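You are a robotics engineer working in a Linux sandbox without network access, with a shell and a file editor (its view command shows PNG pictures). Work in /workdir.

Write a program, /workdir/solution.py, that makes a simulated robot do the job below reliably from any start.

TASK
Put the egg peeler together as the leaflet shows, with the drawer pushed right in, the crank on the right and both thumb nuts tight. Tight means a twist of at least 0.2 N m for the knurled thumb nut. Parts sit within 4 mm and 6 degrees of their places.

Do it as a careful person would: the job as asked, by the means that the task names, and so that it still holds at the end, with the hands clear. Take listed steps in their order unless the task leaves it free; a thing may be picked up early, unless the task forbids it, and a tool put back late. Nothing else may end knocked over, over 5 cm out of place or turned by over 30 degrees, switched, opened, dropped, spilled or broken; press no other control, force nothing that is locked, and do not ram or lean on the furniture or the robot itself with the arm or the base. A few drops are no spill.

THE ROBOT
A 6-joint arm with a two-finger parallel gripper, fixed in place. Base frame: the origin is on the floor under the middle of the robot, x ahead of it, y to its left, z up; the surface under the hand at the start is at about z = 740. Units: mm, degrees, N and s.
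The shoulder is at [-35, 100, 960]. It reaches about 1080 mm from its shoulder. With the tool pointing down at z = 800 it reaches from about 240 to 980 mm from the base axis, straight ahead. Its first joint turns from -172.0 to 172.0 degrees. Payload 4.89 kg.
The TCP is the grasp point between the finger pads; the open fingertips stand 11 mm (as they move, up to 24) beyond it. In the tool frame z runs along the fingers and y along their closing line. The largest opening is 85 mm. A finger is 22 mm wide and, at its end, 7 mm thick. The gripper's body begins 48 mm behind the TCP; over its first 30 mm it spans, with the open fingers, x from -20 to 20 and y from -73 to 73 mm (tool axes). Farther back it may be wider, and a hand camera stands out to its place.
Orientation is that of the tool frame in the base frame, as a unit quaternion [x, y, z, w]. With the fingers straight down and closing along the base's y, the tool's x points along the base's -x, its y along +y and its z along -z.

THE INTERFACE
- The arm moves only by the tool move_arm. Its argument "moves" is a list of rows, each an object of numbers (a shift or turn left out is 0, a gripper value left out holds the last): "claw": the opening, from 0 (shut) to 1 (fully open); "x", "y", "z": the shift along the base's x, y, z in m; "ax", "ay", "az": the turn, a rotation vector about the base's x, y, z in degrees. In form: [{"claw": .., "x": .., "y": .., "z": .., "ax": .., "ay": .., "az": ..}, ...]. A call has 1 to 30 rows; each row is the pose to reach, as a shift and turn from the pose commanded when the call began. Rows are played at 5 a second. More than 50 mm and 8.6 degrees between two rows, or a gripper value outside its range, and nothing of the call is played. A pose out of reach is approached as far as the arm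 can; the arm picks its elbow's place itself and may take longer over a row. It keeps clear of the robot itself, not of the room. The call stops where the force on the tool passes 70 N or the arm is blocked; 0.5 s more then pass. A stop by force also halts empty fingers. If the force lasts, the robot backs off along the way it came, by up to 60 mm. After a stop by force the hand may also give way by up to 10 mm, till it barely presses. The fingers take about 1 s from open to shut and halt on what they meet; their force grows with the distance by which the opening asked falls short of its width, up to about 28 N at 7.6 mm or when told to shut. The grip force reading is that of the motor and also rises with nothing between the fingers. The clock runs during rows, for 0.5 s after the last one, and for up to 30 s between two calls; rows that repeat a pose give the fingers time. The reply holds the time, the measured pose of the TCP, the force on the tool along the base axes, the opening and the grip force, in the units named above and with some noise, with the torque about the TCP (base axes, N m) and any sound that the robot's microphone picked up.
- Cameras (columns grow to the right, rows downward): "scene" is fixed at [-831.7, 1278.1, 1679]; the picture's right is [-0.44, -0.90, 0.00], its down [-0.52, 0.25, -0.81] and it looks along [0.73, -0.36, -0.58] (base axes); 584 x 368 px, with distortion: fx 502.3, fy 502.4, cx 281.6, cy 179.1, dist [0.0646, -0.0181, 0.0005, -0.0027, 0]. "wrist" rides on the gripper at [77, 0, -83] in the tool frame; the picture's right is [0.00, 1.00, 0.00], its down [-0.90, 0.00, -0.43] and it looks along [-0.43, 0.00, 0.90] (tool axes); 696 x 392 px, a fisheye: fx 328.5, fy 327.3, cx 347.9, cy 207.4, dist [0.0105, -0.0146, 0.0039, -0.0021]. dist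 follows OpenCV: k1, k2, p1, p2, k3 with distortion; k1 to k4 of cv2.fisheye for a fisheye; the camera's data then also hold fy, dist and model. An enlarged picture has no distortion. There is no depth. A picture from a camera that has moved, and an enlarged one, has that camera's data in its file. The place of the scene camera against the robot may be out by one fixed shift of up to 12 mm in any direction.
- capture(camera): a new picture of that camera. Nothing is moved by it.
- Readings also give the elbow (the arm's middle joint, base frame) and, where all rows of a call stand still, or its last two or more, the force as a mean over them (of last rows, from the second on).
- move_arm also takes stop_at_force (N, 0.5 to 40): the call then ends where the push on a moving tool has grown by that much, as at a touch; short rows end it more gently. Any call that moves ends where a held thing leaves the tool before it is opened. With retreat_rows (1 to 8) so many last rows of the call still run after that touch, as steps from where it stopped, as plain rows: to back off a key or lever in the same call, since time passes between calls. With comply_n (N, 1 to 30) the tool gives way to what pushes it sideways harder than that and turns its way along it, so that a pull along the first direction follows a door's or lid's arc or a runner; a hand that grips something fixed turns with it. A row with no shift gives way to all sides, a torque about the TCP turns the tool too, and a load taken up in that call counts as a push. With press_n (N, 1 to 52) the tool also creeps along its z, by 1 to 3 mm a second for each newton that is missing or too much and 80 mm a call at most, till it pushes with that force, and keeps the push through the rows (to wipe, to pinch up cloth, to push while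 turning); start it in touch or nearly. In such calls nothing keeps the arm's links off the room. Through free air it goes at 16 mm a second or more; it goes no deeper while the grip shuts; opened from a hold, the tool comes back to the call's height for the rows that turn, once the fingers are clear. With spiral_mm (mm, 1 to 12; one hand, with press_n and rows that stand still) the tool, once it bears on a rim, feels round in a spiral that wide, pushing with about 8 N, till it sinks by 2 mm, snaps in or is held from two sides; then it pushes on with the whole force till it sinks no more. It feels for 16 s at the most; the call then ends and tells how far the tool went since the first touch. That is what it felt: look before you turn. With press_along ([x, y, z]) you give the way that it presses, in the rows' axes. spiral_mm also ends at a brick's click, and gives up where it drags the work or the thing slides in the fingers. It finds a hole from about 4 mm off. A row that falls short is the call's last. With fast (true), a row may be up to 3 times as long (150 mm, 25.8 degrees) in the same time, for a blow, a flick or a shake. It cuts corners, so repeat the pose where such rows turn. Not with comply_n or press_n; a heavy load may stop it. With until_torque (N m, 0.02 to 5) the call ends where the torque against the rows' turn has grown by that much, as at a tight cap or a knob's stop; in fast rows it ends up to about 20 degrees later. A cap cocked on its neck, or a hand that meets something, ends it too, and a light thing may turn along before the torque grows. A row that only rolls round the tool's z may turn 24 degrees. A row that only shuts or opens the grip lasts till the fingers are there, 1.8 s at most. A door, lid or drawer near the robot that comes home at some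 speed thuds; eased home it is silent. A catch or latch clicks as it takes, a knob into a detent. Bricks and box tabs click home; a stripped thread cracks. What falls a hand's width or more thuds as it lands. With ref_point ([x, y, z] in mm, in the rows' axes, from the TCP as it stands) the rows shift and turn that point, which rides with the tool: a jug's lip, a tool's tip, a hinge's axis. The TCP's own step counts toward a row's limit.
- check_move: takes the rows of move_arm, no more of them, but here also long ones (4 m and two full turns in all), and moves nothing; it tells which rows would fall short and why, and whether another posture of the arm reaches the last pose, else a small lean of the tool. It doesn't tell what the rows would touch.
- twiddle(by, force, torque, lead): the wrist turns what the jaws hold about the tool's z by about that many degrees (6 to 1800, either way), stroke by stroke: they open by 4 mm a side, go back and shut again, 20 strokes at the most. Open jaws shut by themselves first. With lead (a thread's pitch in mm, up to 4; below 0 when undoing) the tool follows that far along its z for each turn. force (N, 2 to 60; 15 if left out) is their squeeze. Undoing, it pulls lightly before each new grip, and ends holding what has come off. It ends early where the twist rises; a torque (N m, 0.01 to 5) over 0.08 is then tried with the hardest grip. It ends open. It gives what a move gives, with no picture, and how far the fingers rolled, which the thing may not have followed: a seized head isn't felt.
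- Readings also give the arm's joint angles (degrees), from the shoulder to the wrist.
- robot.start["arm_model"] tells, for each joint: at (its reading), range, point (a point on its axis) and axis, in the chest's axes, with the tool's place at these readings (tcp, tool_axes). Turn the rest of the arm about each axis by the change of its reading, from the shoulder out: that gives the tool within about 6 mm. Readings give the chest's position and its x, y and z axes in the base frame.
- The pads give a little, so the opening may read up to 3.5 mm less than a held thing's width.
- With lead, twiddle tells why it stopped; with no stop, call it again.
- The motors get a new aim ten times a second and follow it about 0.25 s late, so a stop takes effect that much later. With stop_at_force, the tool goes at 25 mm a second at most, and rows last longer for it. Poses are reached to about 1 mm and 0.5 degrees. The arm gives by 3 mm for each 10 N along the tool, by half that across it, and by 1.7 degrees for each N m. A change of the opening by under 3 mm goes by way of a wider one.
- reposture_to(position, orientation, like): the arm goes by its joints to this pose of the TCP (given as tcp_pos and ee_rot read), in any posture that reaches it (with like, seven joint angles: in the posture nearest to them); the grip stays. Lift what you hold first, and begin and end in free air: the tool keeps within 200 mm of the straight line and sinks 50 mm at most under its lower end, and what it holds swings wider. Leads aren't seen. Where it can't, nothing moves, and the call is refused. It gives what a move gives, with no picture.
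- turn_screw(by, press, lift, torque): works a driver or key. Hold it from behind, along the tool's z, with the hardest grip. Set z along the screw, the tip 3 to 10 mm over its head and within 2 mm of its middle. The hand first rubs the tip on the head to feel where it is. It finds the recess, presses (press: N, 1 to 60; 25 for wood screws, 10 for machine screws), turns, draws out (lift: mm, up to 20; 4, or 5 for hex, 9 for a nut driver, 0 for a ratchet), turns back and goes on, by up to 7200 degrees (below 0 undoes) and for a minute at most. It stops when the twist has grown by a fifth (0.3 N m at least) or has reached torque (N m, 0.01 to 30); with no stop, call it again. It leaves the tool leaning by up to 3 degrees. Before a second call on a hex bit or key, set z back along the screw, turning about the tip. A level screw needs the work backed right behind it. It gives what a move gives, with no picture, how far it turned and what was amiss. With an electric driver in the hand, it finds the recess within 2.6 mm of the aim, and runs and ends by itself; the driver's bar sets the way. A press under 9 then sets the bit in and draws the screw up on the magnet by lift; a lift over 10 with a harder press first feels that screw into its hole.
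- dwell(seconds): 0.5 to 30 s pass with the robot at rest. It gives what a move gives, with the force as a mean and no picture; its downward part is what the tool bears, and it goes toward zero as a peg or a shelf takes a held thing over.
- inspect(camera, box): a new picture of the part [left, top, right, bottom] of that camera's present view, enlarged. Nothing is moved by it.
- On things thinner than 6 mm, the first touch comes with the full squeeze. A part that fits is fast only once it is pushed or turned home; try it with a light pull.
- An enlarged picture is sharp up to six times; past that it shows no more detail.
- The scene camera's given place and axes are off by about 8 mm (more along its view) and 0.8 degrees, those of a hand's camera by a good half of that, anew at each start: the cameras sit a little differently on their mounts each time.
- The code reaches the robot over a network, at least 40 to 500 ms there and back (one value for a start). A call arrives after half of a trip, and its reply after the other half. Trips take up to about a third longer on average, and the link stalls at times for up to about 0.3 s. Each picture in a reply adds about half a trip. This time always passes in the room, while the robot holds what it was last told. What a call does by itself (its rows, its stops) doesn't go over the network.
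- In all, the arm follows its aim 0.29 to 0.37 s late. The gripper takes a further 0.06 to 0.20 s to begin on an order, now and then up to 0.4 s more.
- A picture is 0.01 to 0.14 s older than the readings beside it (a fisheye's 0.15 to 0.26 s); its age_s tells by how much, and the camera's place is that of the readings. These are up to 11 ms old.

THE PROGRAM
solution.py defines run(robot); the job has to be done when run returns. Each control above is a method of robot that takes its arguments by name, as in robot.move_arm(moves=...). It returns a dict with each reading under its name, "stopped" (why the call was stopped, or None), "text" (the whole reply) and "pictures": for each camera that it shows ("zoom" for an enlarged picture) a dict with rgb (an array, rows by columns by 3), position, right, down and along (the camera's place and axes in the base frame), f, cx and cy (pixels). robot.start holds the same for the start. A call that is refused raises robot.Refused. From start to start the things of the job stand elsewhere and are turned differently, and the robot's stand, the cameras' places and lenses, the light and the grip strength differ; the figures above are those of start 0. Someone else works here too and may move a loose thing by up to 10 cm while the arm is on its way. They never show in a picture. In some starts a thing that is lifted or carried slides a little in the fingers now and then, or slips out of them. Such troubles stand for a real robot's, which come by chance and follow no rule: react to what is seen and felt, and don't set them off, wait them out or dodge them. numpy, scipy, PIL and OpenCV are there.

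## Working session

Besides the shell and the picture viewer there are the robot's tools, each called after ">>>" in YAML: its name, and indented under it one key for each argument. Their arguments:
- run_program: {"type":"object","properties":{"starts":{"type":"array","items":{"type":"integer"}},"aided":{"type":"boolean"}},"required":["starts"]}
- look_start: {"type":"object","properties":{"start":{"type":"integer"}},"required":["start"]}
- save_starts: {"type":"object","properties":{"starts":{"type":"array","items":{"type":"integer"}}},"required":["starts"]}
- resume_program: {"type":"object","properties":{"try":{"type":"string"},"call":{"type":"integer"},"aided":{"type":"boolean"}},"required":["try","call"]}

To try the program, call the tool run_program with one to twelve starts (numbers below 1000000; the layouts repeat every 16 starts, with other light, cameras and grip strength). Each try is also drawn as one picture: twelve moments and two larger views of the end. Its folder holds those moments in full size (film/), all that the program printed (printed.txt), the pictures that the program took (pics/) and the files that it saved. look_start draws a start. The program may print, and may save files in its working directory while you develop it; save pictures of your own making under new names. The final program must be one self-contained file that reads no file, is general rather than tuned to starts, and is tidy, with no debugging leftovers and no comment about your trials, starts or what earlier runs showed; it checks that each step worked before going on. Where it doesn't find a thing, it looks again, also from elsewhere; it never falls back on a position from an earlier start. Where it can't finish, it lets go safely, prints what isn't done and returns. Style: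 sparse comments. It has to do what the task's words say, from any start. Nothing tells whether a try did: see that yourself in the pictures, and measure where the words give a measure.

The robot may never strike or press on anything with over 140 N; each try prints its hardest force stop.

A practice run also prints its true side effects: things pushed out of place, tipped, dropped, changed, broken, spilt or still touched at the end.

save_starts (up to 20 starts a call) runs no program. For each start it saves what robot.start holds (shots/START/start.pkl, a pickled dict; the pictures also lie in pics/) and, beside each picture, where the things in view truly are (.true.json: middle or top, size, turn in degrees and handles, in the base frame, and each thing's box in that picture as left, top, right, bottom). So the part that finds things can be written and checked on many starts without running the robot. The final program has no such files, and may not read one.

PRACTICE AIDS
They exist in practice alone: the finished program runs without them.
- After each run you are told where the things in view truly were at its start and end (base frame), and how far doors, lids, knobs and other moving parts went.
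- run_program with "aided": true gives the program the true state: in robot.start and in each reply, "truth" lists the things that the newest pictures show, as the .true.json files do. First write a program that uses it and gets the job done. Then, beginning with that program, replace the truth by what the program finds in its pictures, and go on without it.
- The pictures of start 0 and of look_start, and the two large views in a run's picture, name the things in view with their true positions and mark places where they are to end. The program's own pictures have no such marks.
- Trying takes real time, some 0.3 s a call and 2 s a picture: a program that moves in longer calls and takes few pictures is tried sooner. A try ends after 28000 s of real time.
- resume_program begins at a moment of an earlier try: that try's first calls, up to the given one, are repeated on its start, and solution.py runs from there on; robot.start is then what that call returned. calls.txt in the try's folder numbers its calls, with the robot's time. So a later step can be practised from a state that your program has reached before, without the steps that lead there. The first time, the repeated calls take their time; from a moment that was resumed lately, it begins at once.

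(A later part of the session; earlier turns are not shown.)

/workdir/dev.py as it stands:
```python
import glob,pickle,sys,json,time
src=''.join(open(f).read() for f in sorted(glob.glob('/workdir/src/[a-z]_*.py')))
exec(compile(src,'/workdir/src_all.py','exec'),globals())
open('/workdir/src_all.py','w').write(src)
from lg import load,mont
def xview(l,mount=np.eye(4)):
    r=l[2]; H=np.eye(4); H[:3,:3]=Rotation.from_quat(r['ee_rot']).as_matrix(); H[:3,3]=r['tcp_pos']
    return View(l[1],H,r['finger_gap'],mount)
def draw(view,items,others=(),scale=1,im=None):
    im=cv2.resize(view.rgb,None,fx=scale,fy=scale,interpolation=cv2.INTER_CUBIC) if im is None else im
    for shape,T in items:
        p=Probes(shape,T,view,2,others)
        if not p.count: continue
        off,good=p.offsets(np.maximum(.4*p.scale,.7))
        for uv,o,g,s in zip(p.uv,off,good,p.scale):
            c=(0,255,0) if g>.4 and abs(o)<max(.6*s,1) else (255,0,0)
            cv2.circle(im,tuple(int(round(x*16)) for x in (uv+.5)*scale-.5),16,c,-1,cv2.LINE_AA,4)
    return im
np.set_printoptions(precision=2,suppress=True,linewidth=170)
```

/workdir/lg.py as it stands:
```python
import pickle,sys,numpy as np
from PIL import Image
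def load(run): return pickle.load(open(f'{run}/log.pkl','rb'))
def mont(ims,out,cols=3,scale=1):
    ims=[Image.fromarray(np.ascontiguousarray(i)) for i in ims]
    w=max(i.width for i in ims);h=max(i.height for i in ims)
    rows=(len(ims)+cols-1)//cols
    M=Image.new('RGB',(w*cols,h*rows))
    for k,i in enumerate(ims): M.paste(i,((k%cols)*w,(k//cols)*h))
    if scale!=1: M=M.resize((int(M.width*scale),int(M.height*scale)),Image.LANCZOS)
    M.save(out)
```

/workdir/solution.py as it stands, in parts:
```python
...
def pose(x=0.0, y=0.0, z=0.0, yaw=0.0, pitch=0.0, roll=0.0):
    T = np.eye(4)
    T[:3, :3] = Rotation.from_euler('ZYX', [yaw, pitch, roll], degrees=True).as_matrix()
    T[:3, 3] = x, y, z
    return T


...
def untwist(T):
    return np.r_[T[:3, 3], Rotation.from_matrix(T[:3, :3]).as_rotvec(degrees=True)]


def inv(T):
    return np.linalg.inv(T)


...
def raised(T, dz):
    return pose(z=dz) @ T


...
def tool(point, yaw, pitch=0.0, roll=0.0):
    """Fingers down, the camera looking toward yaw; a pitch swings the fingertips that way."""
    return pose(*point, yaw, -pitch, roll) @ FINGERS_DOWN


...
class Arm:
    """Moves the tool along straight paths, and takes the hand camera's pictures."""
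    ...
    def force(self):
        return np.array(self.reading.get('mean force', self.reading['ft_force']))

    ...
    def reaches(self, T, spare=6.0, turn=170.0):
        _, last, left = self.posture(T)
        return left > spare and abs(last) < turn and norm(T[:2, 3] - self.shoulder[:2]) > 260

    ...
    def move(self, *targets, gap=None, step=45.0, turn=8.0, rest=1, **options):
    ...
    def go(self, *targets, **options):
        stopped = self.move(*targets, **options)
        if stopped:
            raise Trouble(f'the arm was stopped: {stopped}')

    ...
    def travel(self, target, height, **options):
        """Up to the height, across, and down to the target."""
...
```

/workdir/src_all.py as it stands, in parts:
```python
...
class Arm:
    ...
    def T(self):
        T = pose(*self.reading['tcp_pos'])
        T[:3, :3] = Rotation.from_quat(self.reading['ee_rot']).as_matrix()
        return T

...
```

View /workdir/v/c.png

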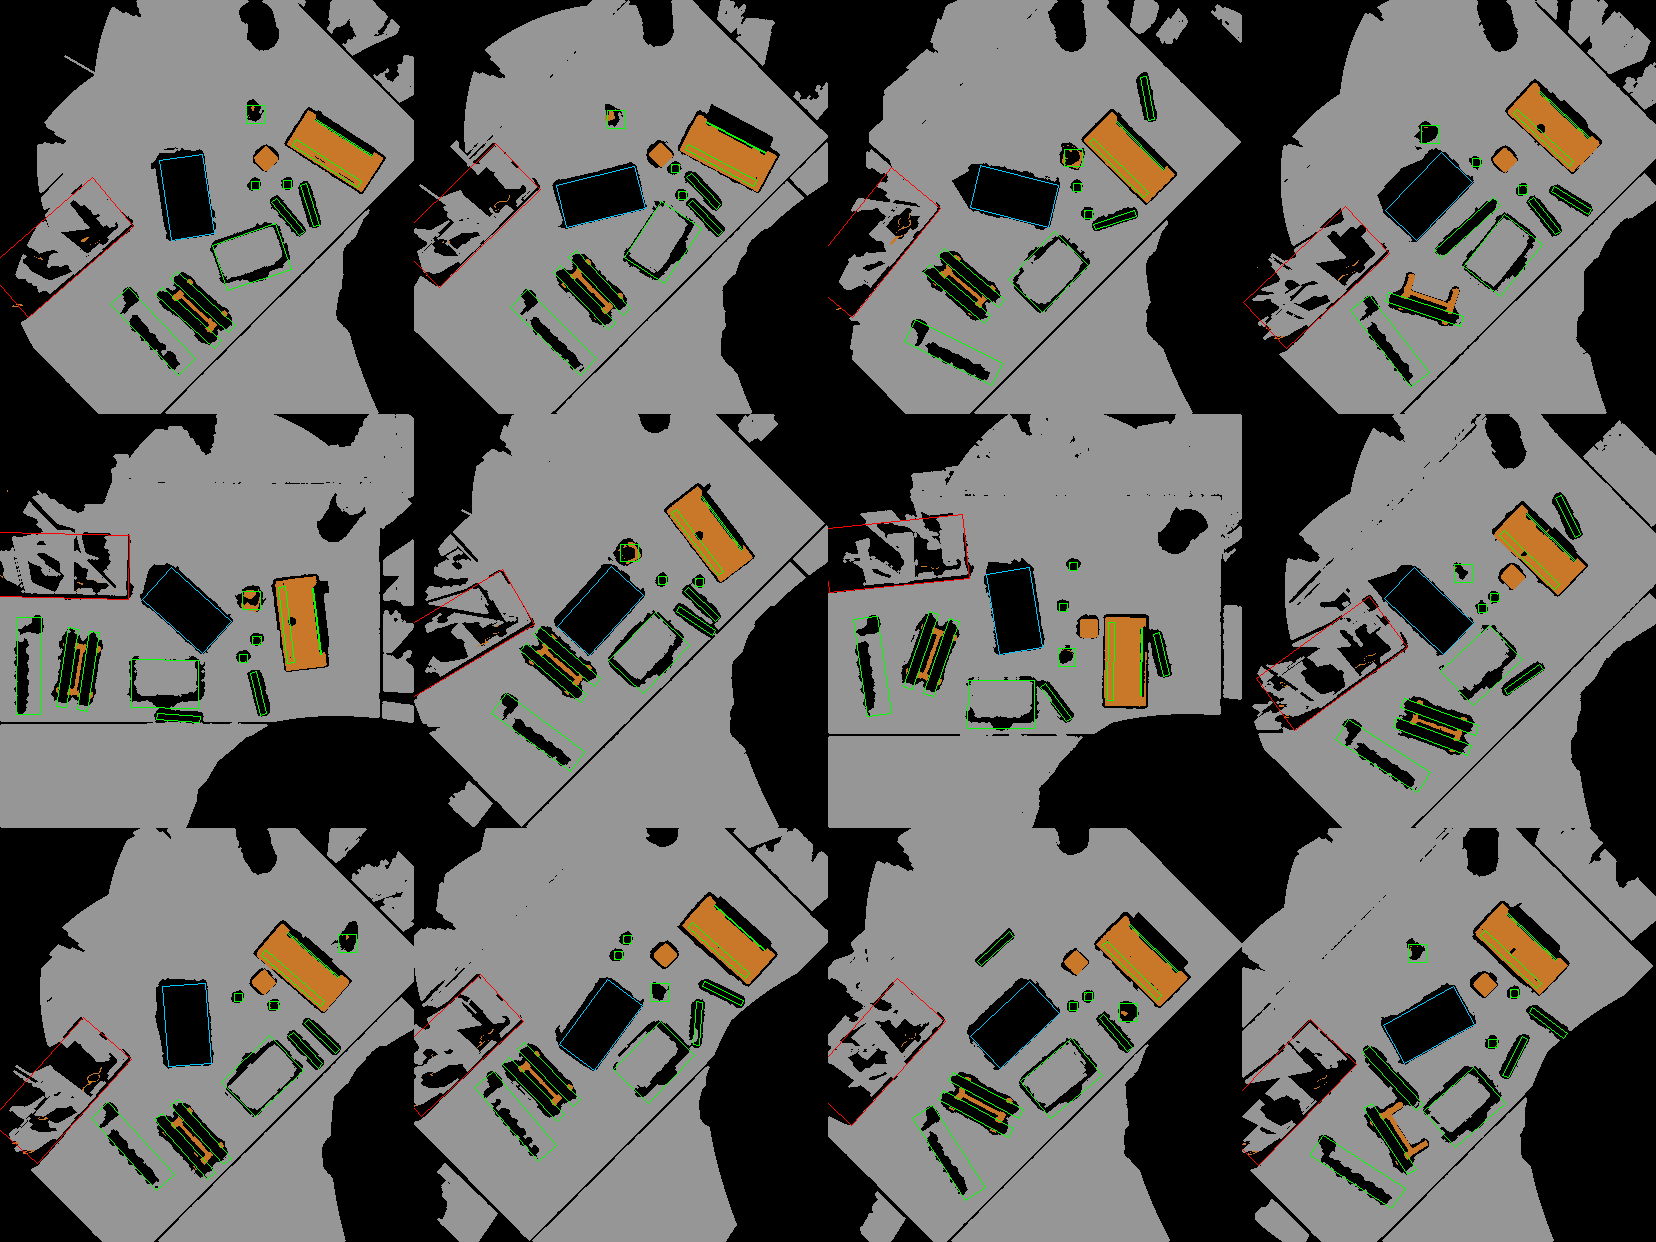

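View /workdir/v/a.png

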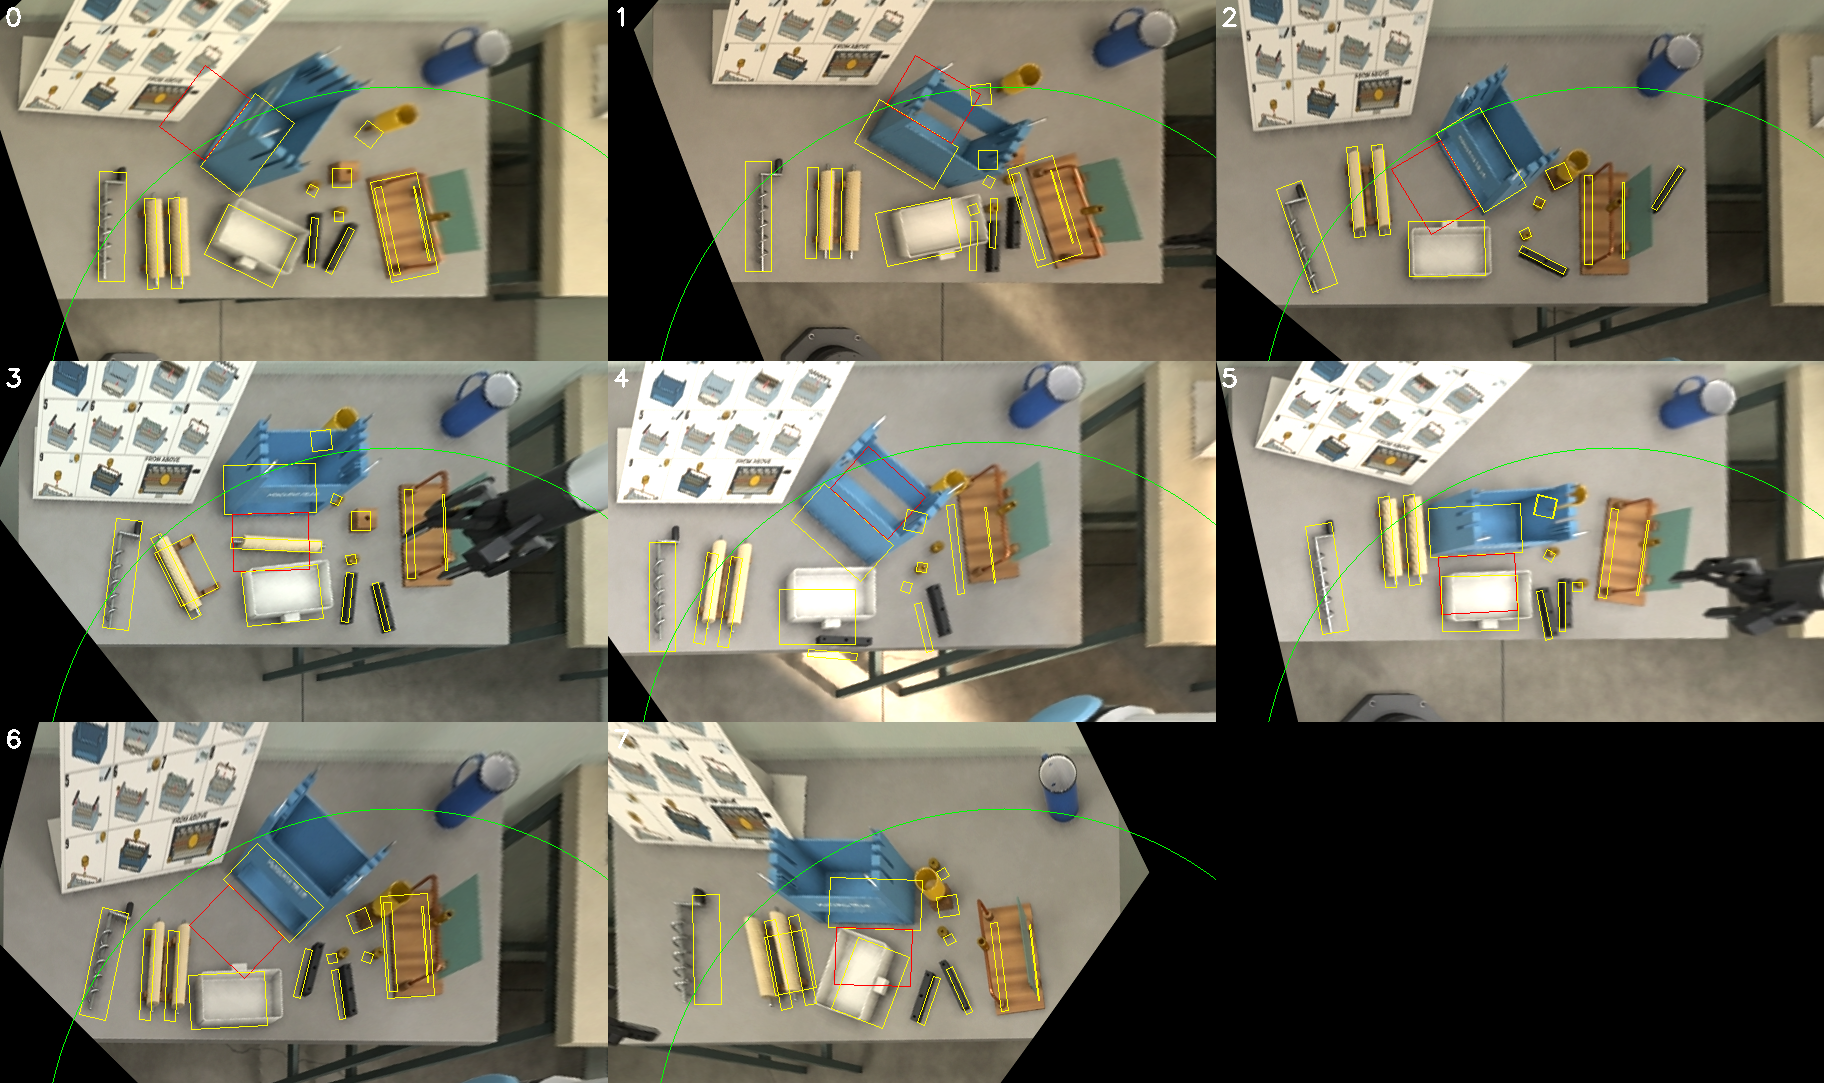

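View /workdir/v/b.png

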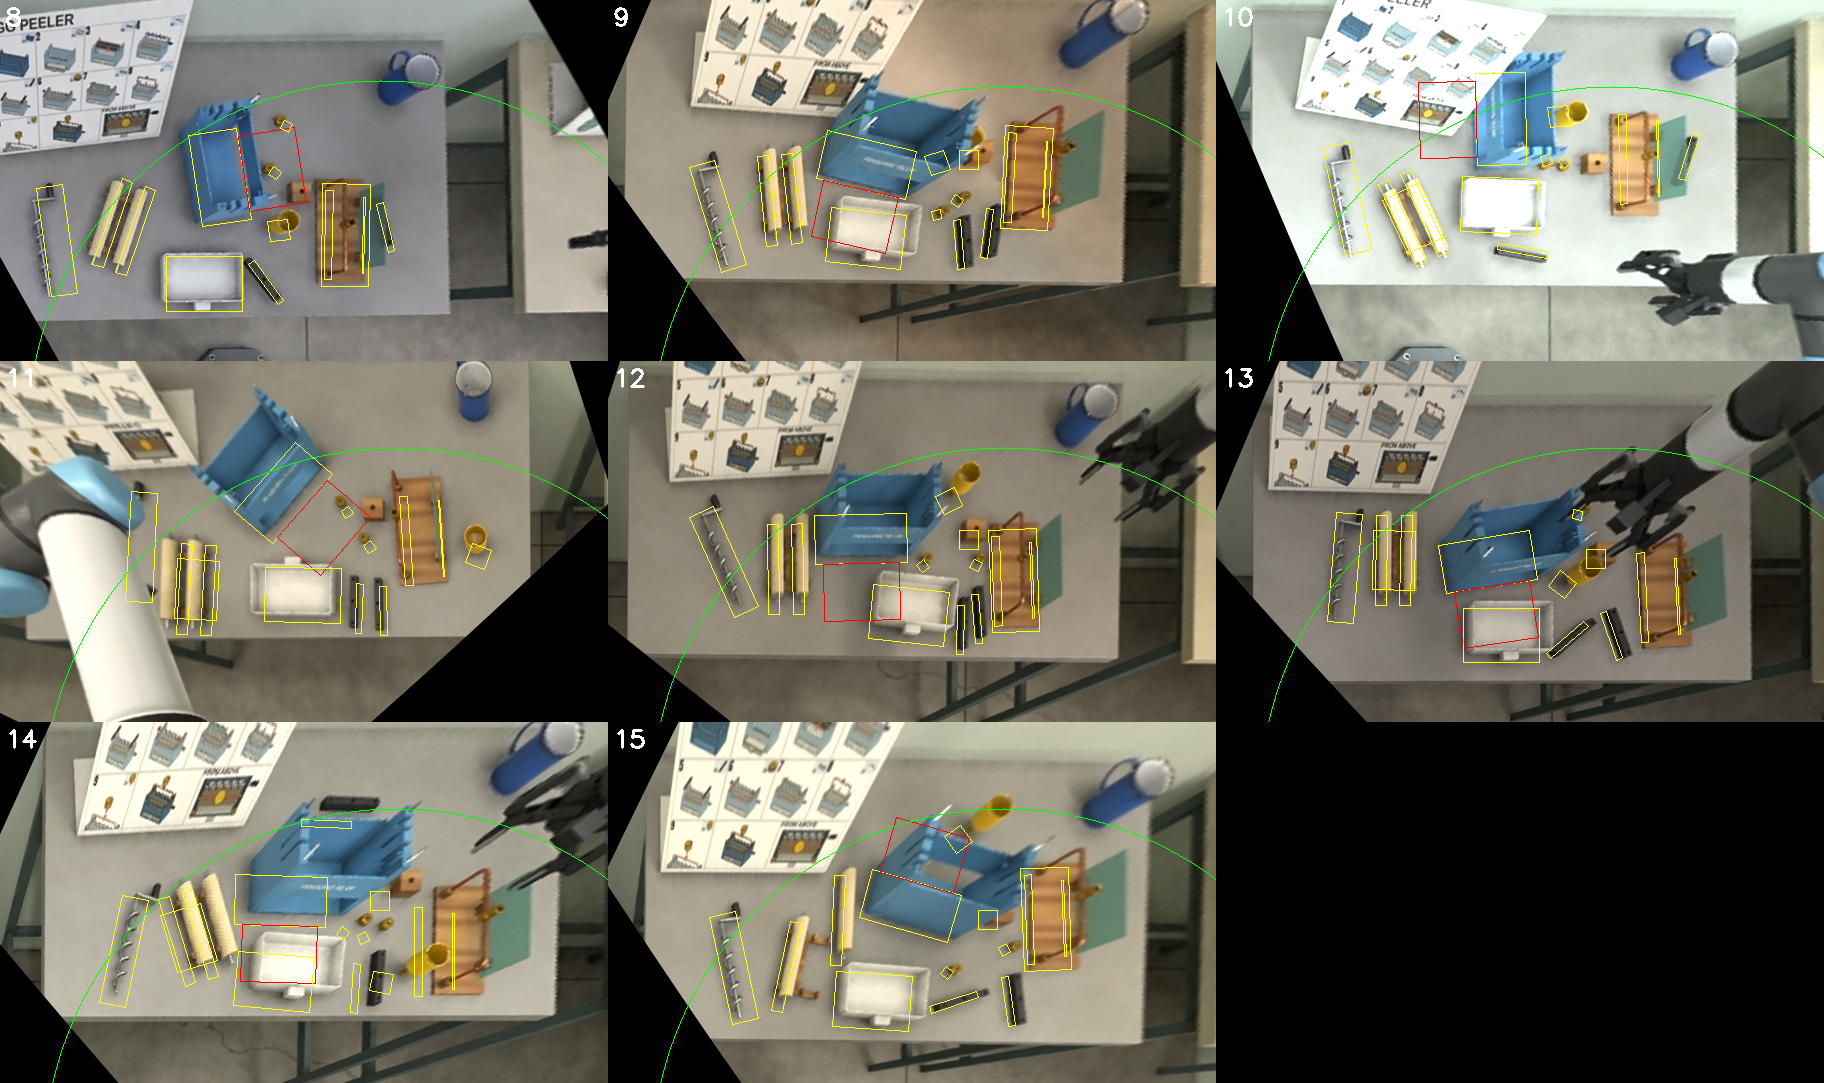

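```bash
cd /workdir; tail -60 runs/006_start6/printed.txt | cut -c1-220; tail -40 runs/006_start6/solution.py; cat xlib.py
```

```text
ft_torque: [-0.02, 0.04, -0.05]
finger_gap: 0.0
finger_force: 24.3
joint angles: [69.9, 43.7, 0.0, 88.1, 131.7, 89.9, -20.4]
elbow: [153.7, 279.3, 1266.8]
joints allow a turn about the tool's z of: [190.0, -150.0]
chest position: [-0.0, -0.1, 959.9]
chest axes: [[1.0, 0.0, 0.0], [0.0, 1.0, 0.0], [0.0, 0.0, 1.0]]
stopped in row 5: the force on the tool changed by as much as was asked; the commanded pose now lies on the row's line, as far along as the tool got
0 [169.7, 690.1, 763.8] 0.0 24.3 [-0.1, 0.5, -0.3] stopped in row 5: the force on the tool changed by as much as was asked; the commanded pose now lies on the row's line, as far along as the tool got
t: 53.5 tcp_pos: [170.7, 689.9, 763.9] ee_rot: [0.708, -0.706, -0.001, 0.001] ft_force: [-0.2, -0.5, -0.4] mean force: [0.04, -0.1, 0.11] ft_torque: [0.0, -0.03, -0.01] finger_gap: 0.0 finger_force: 2
[170, 690, 860] 56.4 [170.3, 690.4, 860.0] [-0.705, 0.709, -0.003, 0.002]
[170, 690, 860] 57.6 [169.3, 690.2, 860.0] [0.708, -0.706, -0.001, 0.001]
[170, 690, 860] 58.9 [170.6, 689.6, 860.0] [0.708, -0.706, -0.001, 0.001]
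[170, 690, 860] 60.1 [170.4, 690.4, 859.8] [0.708, -0.706, -0.001, 0.001]
[175, 680, 850] 61.4 [173.9, 680.1, 850.9] [-0.705, 0.709, -0.002, 0.003]
[175, 680, 850] 62.7 [174.8, 680.1, 849.5] [0.708, -0.706, -0.001, 0.001]
[175, 680, 850] 63.9 [175.9, 679.0, 849.6] [0.708, -0.706, -0.001, 0.001]
[175, 680, 850] 65.2 [174.7, 680.4, 849.5] [-0.705, 0.709, 0.001, -0.001]
[200, 650, 900] 66.6 [199.6, 650.8, 900.8] [0.708, -0.706, 0.002, -0.002]
[200, 650, 900] 67.9 [200.9, 649.6, 900.0] [-0.705, 0.709, 0.001, -0.001]
[200, 650, 900] 69.1 [199.8, 649.8, 899.7] [0.709, -0.705, 0.002, -0.002]
[200, 650, 900] 70.4 [199.8, 650.7, 899.7] [-0.705, 0.709, 0.001, -0.001]
[199.7, 650.7, 899.7] 71.2
[199.7, 650.7, 899.7] 72.1
[199.7, 650.7, 899.7] 72.9
[199.7, 650.7, 899.7] 73.8
[199.8, 650.7, 900.8] 74.6
[199.8, 650.7, 900.8] 75.5
[199.8, 650.7, 900.8] 76.3
[199.8, 650.7, 900.8] 77.2
t: 92.5
tcp_pos: [395.2, 728.8, 825.8]
ee_rot: [0.714, -0.7, -0.001, 0.001]
ft_force: [1.4, 0.9, 0.8]
mean force: [1.08, 0.09, 0.33]
ft_torque: [-0.21, -0.04, -0.13]
finger_gap: 4.1
finger_force: 28.2
joint angles: [55.7, 51.4, 0.0, 62.3, 113.7, 89.9, -35.4]
elbow: [243.5, 278.3, 1225.3]
chest position: [-0.0, -0.1, 959.9]
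chest axes: [[1.0, 0.0, 0.0], [0.0, 1.0, 0.0], [0.0, 0.0, 1.0]]
t: 95.3 tcp_pos: [395.2, 728.9, 825.8] ee_rot: [0.714, -0.7, -0.001, 0.001] ft_force: [-0.1, -1.4, -6.1] mean force: [0.05, -0.51, -4.98] ft_torque: [0.16, -0.01, -0.07] finger_gap: 4.1 finger_force: 28.4 joint angles: [
t: 98.2 tcp_pos: [394.4, 729.0, 827.7] ee_rot: [0.714, -0.7, 0.001, -0.001] ft_force: [-3.0, -0.5, -12.9] mean force: [-2.83, -0.01, -14.32] ft_torque: [-0.25, -0.07, -0.07] finger_gap: 4.1 finger_force: 28.0 joint angle
t: 101.1 tcp_pos: [395.3, 729.5, 837.2] ee_rot: [0.715, -0.699, 0.009, -0.009] ft_force: [-0.4, -0.8, -20.2] mean force: [-0.05, -0.5, -19.93] ft_torque: [0.2, -0.95, 0.05] finger_gap: 5.8 finger_force: 29.9 joint angles
t: 104.0 tcp_pos: [395.5, 729.5, 864.0] ee_rot: [0.714, -0.7, 0.006, -0.006] ft_force: [2.5, -1.1, -17.8] mean force: [2.03, -1.13, -18.24] ft_torque: [-0.01, -0.98, 0.0] finger_gap: 12.2 finger_force: 31.2 joint angles:
STOP t: 105.3
tcp_pos: [397.2, 730.7, 861.4]
ee_rot: [0.714, -0.7, 0.013, -0.015]
ft_force: [-1.1, 0.9, -21.6]
ft_torque: [0.09, -0.91, 0.01]
finger_gap: 10.0
finger_force: 30.6
joint angles: [56.2, 49.1, 0.0, 61.4, 111.8, 91.8, -35.0]
elbow: [232.8, 272.8, 1237.9]
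joints allow a turn about the tool's z of: [210.0, -140.0]
chest position: [0.2, 0.4, 959.9]
chest axes: [[1.0, 0.0, -0.0002], [0.0, 1.0, -0.0005], [0.0002, 0.0005, 1.0]]
stopped in row 4: the force on the tool changed by as much as was asked; the commanded pose now lies on the row's line, as far along as the tool got
    sc=robot.start['pictures']['scene']
    def scz(name,X,half):
        v=np.array([sc['right'],sc['down'],sc['along']])@(np.array(X)-sc['position'])
        u=v[:2]/v[2]*sc['f']+[sc['cx'],sc['cy']]; h=half/v[2]*sc['f']
        a.shot(name,[int(u[0]-h*1.55),int(u[1]-h),int(u[0]+h*1.55),int(u[1]+h)],'scene')
    P=np.array([170,690,0.])
    a.go([170,690,1000],down(0))
    for yaw,claw in ((0,1),(0,.3),(90,.3)):
        a.go(P+[0,0,860],down(yaw),claw=claw); robot.dwell(seconds=1)
        scz('grip',a.p+[0,0,70],130)
    for claw in (1,.8,.6,.4,.2,0):
        a.go(P+[0,0,772],down(90),claw=claw); a.last=robot.dwell(seconds=1)
        a.shot('fingers')
        r=a.go(P+[0,0,745],stop_at_force=4,step=3)
        print(claw,r['tcp_pos'],r['finger_gap'],r['finger_force'],r['ft_force'],r['stopped'])
        r=robot.dwell(seconds=1);a.last=r; print(r['text'][:200].replace('\n',' '))
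    a.go(P+[0,0,860])
    for tgt in ([170,690,860],[175,680,850],[200,650,900]):
      for i in range(4):
        r=a.go(tgt,down(90)); print(tgt,r['t'],r['tcp_pos'],r['ee_rot'])
    for i in range(4):
        r=robot.move_arm(moves=[dict(x=.0002)]); print(r['tcp_pos'],r['t'])
    for i in range(4):
        r=robot.move_arm(moves=[dict(x=-.0002)]); print(r['tcp_pos'],r['t'])
    a.last=r
    F=np.array(T['egg peeler frame']['centre']); fy=T['egg peeler frame']['yaw']
    Rf=Rot.from_euler('z',fy,degrees=True)
    def fp(x,y,z): return Rf.apply([x,y,0])+[F[0],F[1],740+z]
    a.go([a.p[0],a.p[1],980],claw=.3)
    a.go(fp(0,63,240),down(fy+180))
    r=a.go(fp(0,63,85),stop_at_force=8)
    a.go(a.p,claw=0); r=robot.dwell(seconds=2); print(r['text']); a.last=r
    scz('fr',fp(0,0,100),150)
    for dz in (3,5,10,20):
        a.go(a.p+[0,0,dz]); r=robot.dwell(seconds=1); a.last=r; print(r['text'][:250].replace('\n',' '))
        scz('fr',fp(0,0,100),150)
    a.go(fp(0,63,85),stop_at_force=15,step=5)
    a.go(a.p,claw=.3);a.go(a.p+[0,0,150])
    a.shot('end')
    a.save()
import numpy as np, pickle
from scipy.spatial.transform import Rotation as Rot
def down(yaw, tilt=0, roll=0):
    # yaw: direction in which the camera looks (tool -x)
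    return Rot.from_euler('z',yaw,degrees=True)*Rot.from_euler('y',-tilt,degrees=True)*Rot.from_euler('x',roll,degrees=True)*Rot.from_quat([0,1,0,0])
class A:
    def __init__(s,robot):
        s.r=robot; s.last=robot.start; s.log=[]
    @property
    def p(s): return np.array(s.last['tcp_pos'])
    @property
    def R(s): return Rot.from_quat(s.last['ee_rot'])
    def go(s,p,R=None,claw=None,step=40,astep=8,**k):
        p=np.array(p,float); R=R or s.R
        for _ in range(5):
            d=p-s.p; rv=(R*s.R.inv()).as_rotvec(degrees=True)
            n=int(max(1,np.ceil(np.linalg.norm(d)/step),np.ceil(np.linalg.norm(rv)/astep)))
            rows=[]
            for i in range(1,min(n,28)+1):
                f=i/n
                row=dict(x=d[0]*f/1e3,y=d[1]*f/1e3,z=d[2]*f/1e3,ax=rv[0]*f,ay=rv[1]*f,az=rv[2]*f)
                if claw is not None: row['claw']=claw
                rows.append({a:float(b) for a,b in row.items()})
            rows+= [rows[-1]]*2
            s.last=s.r.move_arm(moves=rows,**k)
            if s.last['stopped']: print('STOP',s.last['text']); break
            if n<=28: break
        return s.last
    def look(s,tgt,dist,yaw,tilt=0):
        R=down(yaw,tilt)
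        al=R.apply([-0.43,0,0.903]); c=np.array(tgt)-al*dist
        return s.go(c-R.apply([77,0,-83]),R)
    def shot(s,name,box=None,cam='wrist'):
        r=s.r.inspect(camera=cam,box=box) if box is not None else s.r.capture(camera=cam)
        p=list(r['pictures'].values())[0]
        s.log.append((name,p,dict(s.last,pictures=None)))
        return p
    def save(s,f='log.pkl'):
        pickle.dump(s.log,open(f,'wb'))
    def zoomat(s,name,tgt,half):
        R=s.R; c=s.p+R.apply([77,0,-83]); d=R.inv().apply(np.array(tgt)-c)
        v=np.array([d[1],d@[-.9025,0,-.4308],d@[-.4308,0,.9025]])
        th=np.arccos(v[2]/np.linalg.norm(v)); u=v[:2]/max(1e-9,np.linalg.norm(v[:2]))*th*328+[348,207]
        h=np.arctan(half/np.linalg.norm(v))*328
        return s.shot(name,[int(max(0,u[0]-h)),int(max(0,u[1]-h)),int(min(696,u[0]+h)),int(min(392,u[1]+h))])
```

```bash
cd /workdir; cat > x/land.py <<'E'

import pickle
def run(robot):
    arm = Arm(robot)
    out = {}
    def rec(name, r):
        arm.reading = r
        out.setdefault(name, []).append((r['t'], arm.T, r['joint angles'], r['stopped']))
    arm.go(tool((420, 650, 1000), 50))
    mv = robot.move_arm
    for i in range(6):
        rec('zero', mv(moves=[dict(x=0.0)]))
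    for i in range(4):
        rec('dwell', robot.dwell(seconds=1))
    for i in range(20):
        rec('x.3', mv(moves=[dict(x=0.0003)]))
    for i in range(20):
        rec('z.3', mv(moves=[dict(z=-0.0003)]))
    for i in range(12):
        rec('exc z3', mv(moves=[dict(z=0.003), dict(z=0.0), dict(z=0.0)]))
    for i in range(12):
        rec('exc z1.5', mv(moves=[dict(z=0.0015), dict(z=0.0)]))
    for i in range(12):
        rec('exc x20', mv(moves=[dict(x=0.02), dict(z=0.0), dict(z=0.0)]))
    for i in range(20):
        rec('down2', mv(moves=[dict(z=-0.002)]))
    for i in range(12):
        rec('down2f', mv(moves=[dict(z=-0.002)], stop_at_force=5))
    for i in range(12):
        rec('az.1', mv(moves=[dict(az=0.1)]))
    for i in range(6):
        rec('slow', mv(moves=[dict(z=0.0002 * k) for k in range(1, 11)]))
    for i in range(2):
        rec('press', mv(moves=[dict(z=0.0)], press_n=2))
        rec('pressup', mv(moves=[dict(z=0.04), dict(z=0.04)]))
    pickle.dump(out, open('land.pkl', 'wb'))
E
cat src/[a-z]_*.py x/land.py > solution.py
```

```text
(no output)
```

>>> run_program:
  starts: [21]
  aided: true

```text
start 21: the program ran to its end; ended at 184 s after 141 calls; force stops 0; side effects: none; picture: runs/011_start21/film.png
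truly, at the start (base frame, mm): egg peeler frame middle [309.0, 757.0, 817.0], turned -42.0 degrees; shell drawer middle [182.0, 612.0, 757.0], turned -44.0 degrees; rubber roller middle [123.0, 899.0, 761.0], turned 49.0 degrees; rubber roller middle [172.0, 858.0, 761.0], turned 49.0 degrees; feed spiral with crank middle [-56.0, 944.0, 752.0], turned 54.0 degrees; bearing bar middle [328.0, 454.0, 748.0], turned -44.0 degrees; bearing bar middle [279.0, 472.0, 748.0], turned -34.0 degrees; copper spray pipe middle [514.0, 467.0, 790.0], turned 37.0 degrees; water funnel middle [483.0, 671.0, 778.0], turned -58.0 degrees; splash guard middle [569.0, 394.0, 783.0], turned 37.0 degrees; knurled thumb nut middle [399.0, 572.0, 747.0], turned 104.0 degrees; knurled thumb nut middle [393.0, 462.0, 747.0], turned -46.0 degrees
truly, at the end (base frame, mm): egg peeler frame middle [309.0, 757.0, 817.0], turned -42.0 degrees; shell drawer middle [182.0, 612.0, 757.0], turned -44.0 degrees; rubber roller middle [123.0, 899.0, 761.0], turned 49.0 degrees; rubber roller middle [172.0, 858.0, 761.0], turned 49.0 degrees; feed spiral with crank middle [-56.0, 944.0, 752.0], turned 54.0 degrees; bearing bar middle [328.0, 454.0, 748.0], turned -44.0 degrees; bearing bar middle [279.0, 472.0, 748.0], turned -34.0 degrees; copper spray pipe middle [514.0, 467.0, 790.0], turned 37.0 degrees; water funnel middle [483.0, 671.0, 778.0], turned -58.0 degrees; splash guard middle [569.0, 394.0, 783.0], turned 37.0 degrees; knurled thumb nut middle [399.0, 572.0, 747.0], turned 104.0 degrees; knurled thumb nut middle [393.0, 462.0, 747.0], turned -46.0 degrees; funnel block middle [483.0, 671.0, 750.0], turned -58.0 degrees; drying stand middle [541.0, 431.0, 752.0], turned -53.0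 degrees
```

```bash
cd /workdir; cat > t6.py <<'E'
from dev import *
o=pickle.load(open('runs/011_start21/land.pkl','rb'))
T0=tool((420,650,1000),50)
for k,v in o.items():
    print(k)
    A=np.array([np.r_[T[:3,3]-T0[:3,3],Rotation.from_matrix(T[:3,:3]@T0[:3,:3].T).as_rotvec(degrees=True)] for t,T,j,s in v])
    for row in A.T: print('  ',' '.join('%5.1f'%x for x in row))
print(v[0][2])
E
python t6.py
```

```text
zero
     1.2   1.2   1.2   1.2   1.2   1.2
     1.0   1.0   1.0   1.0   1.0   1.0
     0.1   0.1   0.1   0.1   0.1   0.1
    -0.1  -0.1  -0.1  -0.1  -0.1  -0.1
    -0.2  -0.2  -0.2  -0.2  -0.2  -0.2
    -0.1  -0.1  -0.1  -0.1  -0.1  -0.1
dwell
     1.2   1.2   1.2   1.2
     1.0   1.0   1.0   1.0
     0.1   0.1   0.1   0.1
    -0.1  -0.1  -0.1  -0.1
    -0.2  -0.2  -0.2  -0.2
    -0.1  -0.1  -0.1  -0.1
x.3
     1.2   0.7   0.7   0.7   1.6   1.6   1.6   1.9   1.9   1.9   2.5   3.1   3.1   4.1   3.9   5.3   5.3   5.3   5.3   5.3
     1.0   0.3   0.2   0.2  -0.4  -0.4  -0.4   0.3   0.3   0.4   1.0   0.5   0.5  -0.1   0.0   0.3   0.3   0.3   0.3   0.3
     0.1   0.1   0.0   0.0   0.4   0.4   0.4   0.2   0.2   0.2  -0.6  -0.7  -0.7   0.2   0.0   0.2   0.2   0.2   0.2   0.2
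    -0.1  -0.1  -0.1  -0.1  -0.1  -0.1  -0.1  -0.1  -0.1  -0.1  -0.1  -0.1  -0.1  -0.1  -0.1  -0.1  -0.1  -0.1  -0.1  -0.1
    -0.2  -0.2  -0.2  -0.2  -0.2  -0.2  -0.2  -0.2  -0.2  -0.2  -0.2  -0.2  -0.2  -0.2  -0.2  -0.2  -0.2  -0.2  -0.2  -0.2
    -0.1  -0.1  -0.1  -0.1  -0.1  -0.1  -0.1  -0.1  -0.1  -0.1  -0.1  -0.1  -0.1  -0.1  -0.1  -0.1  -0.1  -0.1  -0.1  -0.1
z.3
     5.3   5.3   6.1   5.9   5.8   5.8   5.8   5.8   5.8   5.8   5.8   5.6   5.6   5.6   5.6   5.8   5.8   5.8   5.8   5.7
     0.3   0.3  -0.2  -0.1  -0.1   0.2   0.2   0.2   0.2   0.0   0.0   0.1   0.1   0.1   0.1   0.0   0.0   0.0   0.0   0.1
     0.2   0.2  -0.9  -0.6  -0.6  -1.7  -2.2  -2.2  -2.2  -3.4  -3.3  -4.3  -4.2  -4.2  -4.2  -5.3  -5.2  -5.2  -5.2  -6.3
    -0.1  -0.1  -0.1  -0.1  -0.1  -0.1  -0.1  -0.1  -0.1  -0.1  -0.1  -0.1  -0.1  -0.1  -0.1  -0.1  -0.1  -0.1  -0.1  -0.1
    -0.2  -0.2  -0.2  -0.2  -0.2  -0.2  -0.2  -0.2  -0.2  -0.2  -0.2  -0.2  -0.2  -0.2  -0.2  -0.2  -0.2  -0.2  -0.2  -0.2
    -0.1  -0.1  -0.1  -0.1  -0.1  -0.1  -0.1  -0.1  -0.1  -0.1  -0.1  -0.1  -0.1  -0.1  -0.1  -0.1  -0.1  -0.1  -0.1  -0.1
exc z3
     5.7   5.5   6.1   6.1   6.1   5.6   5.6   5.7   6.3   6.3   6.3   6.3
     0.1  -0.6   0.6   0.5   0.5   0.8   0.8   0.9   0.4   0.5   0.5   0.5
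    -5.9  -5.5  -6.5  -6.7  -6.0  -6.6  -6.3  -5.9  -6.0  -6.3  -6.3  -6.5
    -0.1  -0.1  -0.1  -0.1  -0.1  -0.1  -0.1  -0.1  -0.1  -0.1  -0.1  -0.1
    -0.2  -0.2  -0.2  -0.2  -0.2  -0.2  -0.2  -0.2  -0.2  -0.2  -0.2  -0.2
    -0.1  -0.1  -0.1  -0.1  -0.1  -0.1  -0.1  -0.1  -0.1  -0.1  -0.1  -0.1
exc z1.5
     6.5   6.0   6.0   6.0   6.0   6.0   6.0   6.0   5.3   5.1   5.8   5.7
     0.3  -0.3  -0.1  -0.2  -0.1   0.0   0.0   0.1   0.5  -0.3   0.0   0.0
    -5.6  -6.2  -5.7  -5.4  -6.6  -5.8  -6.3  -5.7  -6.0  -5.6  -5.9  -5.7
    -0.1  -0.1  -0.1  -0.1  -0.1  -0.1  -0.1  -0.1  -0.1  -0.1  -0.1  -0.1
    -0.2  -0.2  -0.2  -0.2  -0.2  -0.2  -0.2  -0.2  -0.2  -0.2  -0.2  -0.2
    -0.1  -0.1  -0.1  -0.1  -0.1  -0.1  -0.1  -0.1  -0.1  -0.1  -0.1  -0.1
exc x20
     6.0   6.5   6.4   6.4   6.3   5.1   5.8   5.9   4.8   5.6   5.5   6.0
     0.6  -0.4  -0.4  -0.5  -0.8  -0.5  -0.2   0.6  -0.3  -0.9   0.0  -0.4
    -6.5  -5.3  -5.5  -5.3  -5.4  -5.5  -5.3  -6.3  -6.0  -6.1  -5.3  -6.6
    -0.1  -0.1  -0.1  -0.1  -0.1  -0.1  -0.1  -0.1  -0.1  -0.1  -0.1  -0.1
    -0.2  -0.2  -0.2  -0.2  -0.2  -0.2  -0.2  -0.2  -0.2  -0.2  -0.2  -0.2
    -0.1  -0.1  -0.1  -0.1  -0.1  -0.1  -0.1  -0.1  -0.1  -0.1  -0.1  -0.1
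down2
     5.2   5.8   6.2   6.4   6.3   6.1   5.9   5.7   5.7   5.5   5.7   6.5   6.5   5.6   6.3   5.8   6.2   5.7   5.7   5.6
    -0.1  -0.4   0.5   0.5   0.4   0.7  -0.2  -0.2  -0.1   0.2  -0.1   1.2   0.9   0.2   0.9   0.0   0.8  -0.2   0.2   0.2
    -8.7 -10.2 -12.3 -14.4 -17.1 -18.7 -20.7 -21.6 -23.8 -26.0 -27.8 -30.0 -31.9 -34.0 -35.9 -38.0 -39.9 -41.9 -44.2 -46.0
    -0.1  -0.1  -0.1  -0.1  -0.1  -0.1  -0.1  -0.1  -0.1  -0.1  -0.1  -0.1  -0.1  -0.1  -0.1  -0.1  -0.1  -0.1  -0.1  -0.1
    -0.2  -0.2  -0.2  -0.2  -0.2  -0.2  -0.2  -0.2  -0.2  -0.2  -0.2  -0.2  -0.2  -0.2  -0.2  -0.2  -0.2  -0.2  -0.2  -0.2
    -0.1  -0.1  -0.1  -0.1  -0.1  -0.1  -0.1  -0.1  -0.1  -0.1  -0.1  -0.1  -0.1  -0.1  -0.1  -0.1  -0.1  -0.1  -0.1  -0.1
down2f
     5.6   5.7   5.7   5.8   5.7   5.0   6.0   6.3   6.6   5.7   6.0   5.7
     0.1   0.2   0.2   0.2   0.3  -0.6  -1.1  -0.5  -0.6  -0.4  -0.1  -0.4
   -48.0 -50.1 -52.2 -54.0 -56.3 -58.2 -60.3 -61.9 -64.2 -65.7 -67.4 -69.5
    -0.1  -0.1  -0.1  -0.1  -0.1  -0.1  -0.1  -0.1  -0.1  -0.1  -0.1  -0.1
    -0.2  -0.2  -0.2  -0.2  -0.2  -0.2  -0.2  -0.2  -0.2  -0.2  -0.2  -0.2
    -0.1  -0.1  -0.1  -0.1  -0.1  -0.1  -0.1  -0.1  -0.1  -0.1  -0.1  -0.1
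az.1
     5.7   5.7   6.0   6.0   6.0   6.0   6.0   6.0   5.8   5.8   5.7   5.7
    -0.4  -0.4  -0.3  -0.3  -0.3  -0.3  -0.3  -0.3  -0.3  -0.3  -0.2  -0.2
   -69.4 -69.5 -70.3 -70.3 -70.3 -70.3 -70.3 -70.3 -69.1 -69.1 -70.3 -70.2
    -0.1  -0.1  -0.1   0.0   0.0   0.0   0.0   0.0   0.0   0.0   0.0   0.0
    -0.2  -0.2  -0.2  -0.1  -0.1  -0.1  -0.1  -0.1  -0.1  -0.1  -0.1  -0.1
    -0.1  -0.1   0.6   0.4   0.4   0.4   0.4   0.9   0.9   0.9   0.9   0.9
slow
     5.8   5.9   5.8   5.8   5.5   6.0
    -0.3  -0.2  -0.2  -0.3  -0.4   0.4
   -68.2 -66.3 -64.3 -62.2 -60.4 -58.2
     0.0   0.0   0.0   0.0   0.0   0.0
    -0.1  -0.1  -0.1  -0.1  -0.1  -0.1
     0.9   0.9   0.9   0.9   0.9   0.9
press
     5.9   5.8
     0.2   0.4
   -59.4 -21.5
     0.0   0.0
    -0.1  -0.1
     0.9   0.9
pressup
     6.1   6.1
     0.4   0.5
   -20.5  19.0
     0.0   0.0
    -0.1  -0.1
     0.9   0.9
[50.3, 36.1, 0.0, 66.0, 102.2, 90.1, -0.6]
```

```bash
cd /workdir; ls runs/010_start32/pics | head -8; ls runs/010_start32/pics | tail -4; cat runs/010_start32/pics/$(ls runs/010_start32/pics | grep zoom.json | head -1); head -12 runs/010_start32/calls.txt; python - <<'E'
from dev import *
log,tr=load('runs/010_start32')
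print(log[-1][1]['rgb'].shape, log[-1][2].keys())
print([ (l[1]['rgb'].shape,l[1]['f']) for l in log if l[0]=='calib'])
print(pickle.load(open('cal.pkl','rb')).keys())
E
du -sh runs; df -h /workdir | tail -1
```

```text
000_scene.json
000_scene.png
000_wrist.json
000_wrist.png
004_wrist.json
004_wrist.png
006_wrist.json
006_wrist.png
037_zoom.json
037_zoom.png
039_zoom.json
039_zoom.png
{"position": [359.9, 760.5, 1097.2], "right": [0.9281, 0.3722, -0.0034], "down": [0.3707, -0.9251, -0.0821], "along": [-0.0336, 0.0749, -0.9966], "f": 403.0, "cx": 364.4, "cy": 469.2, "age_s": 0.238}1 1.1 s move_arm
2 5.1 s move_arm
3 5.2 s capture
4 7.5 s move_arm
5 7.6 s capture
6 10.0 s move_arm
7 10.1 s capture
8 12.1 s move_arm
9 12.1 s capture
10 14.5 s move_arm
11 14.6 s capture
12 17.0 s move_arm
(696, 696, 3) dict_keys(['stopped', 'text', 't', 'tcp_pos', 'ee_rot', 'ft_force', 'mean force', 'ft_torque', 'finger_gap', 'finger_force', 'joint angles', 'elbow', "joints allow a turn about the tool's z of", 'chest position', 'chest axes', 'truth', 'pictures'])
[((696, 696, 3), 403.0), ((696, 696, 3), 495.3), ((696, 696, 3), 535.1), ((696, 696, 3), 343.8), ((696, 696, 3), 372.1)]
dict_keys([16, 17, 18, 19, 20, 21, 22, 23, 24, 25, 26, 27, 28, 29, 30, 31])
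823M	runs
/dev/vda        252G  2.3G   79G   3% /
```

```bash
cd /workdir; cat > x/spin.py <<'E'

def run(robot):
    arm = Arm(robot)
    def truth():
        r = robot.capture(camera='scene')
        f = [t for t in r['truth'] if 'frame' in t['name']][0]
        return pose(*f['centre'][:2], 740, f['yaw'])
    F = truth()
    for side, sense, pivot, angle in ((-1, 1, (0, 0), 30), (1, -1, (0, 0), 30), (-1, 1, (100, 0), 20), (-1, -1, (100, 0), 20),
                                      (-1, -1, (0, 100), 20), (-1, 1, (0, 100), 20), (1, 1, (-70, -70), 20), (1, -1, (-70, -70), 20)):
        grip = lambda phi: tool((0, side * 63, 90), side * 90 - sense * phi)
        if not arm.reaches(F @ grip(30)):
            print('no reach'); continue
        arm.travel(raised(F @ grip(30), 70), 960, gap=85)
        print(arm.move(F @ grip(30), stop_at_force=6), end=' ')
        about = lambda a: pose(*pivot) @ pose(yaw=sense * a) @ pose(*-np.array(pivot))
        way = [F @ grip(17)] + [F @ about(a) @ grip(17) for a in np.linspace(0, angle, 9)[1:]]
        s = arm.move(*way, step=8, turn=2.5)
        lag = untwist(inv(arm.aim) @ arm.T)
        print(s, 'force', arm.force.round(1), arm.reading['ft_torque'], 'gap', arm.gap, 'lag', lag.round(1), end=' ')
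        G = F @ about(angle)
        arm.go(G @ grip(30), turn=4)
        arm.go(raised(arm.aim, 90))
        F = truth()
        print('miss', untwist(inv(G) @ F)[[0, 1, 5]].round(1))
E
cat src/[a-z]_*.py x/spin.py > solution.py
```

```text
(no output)
```

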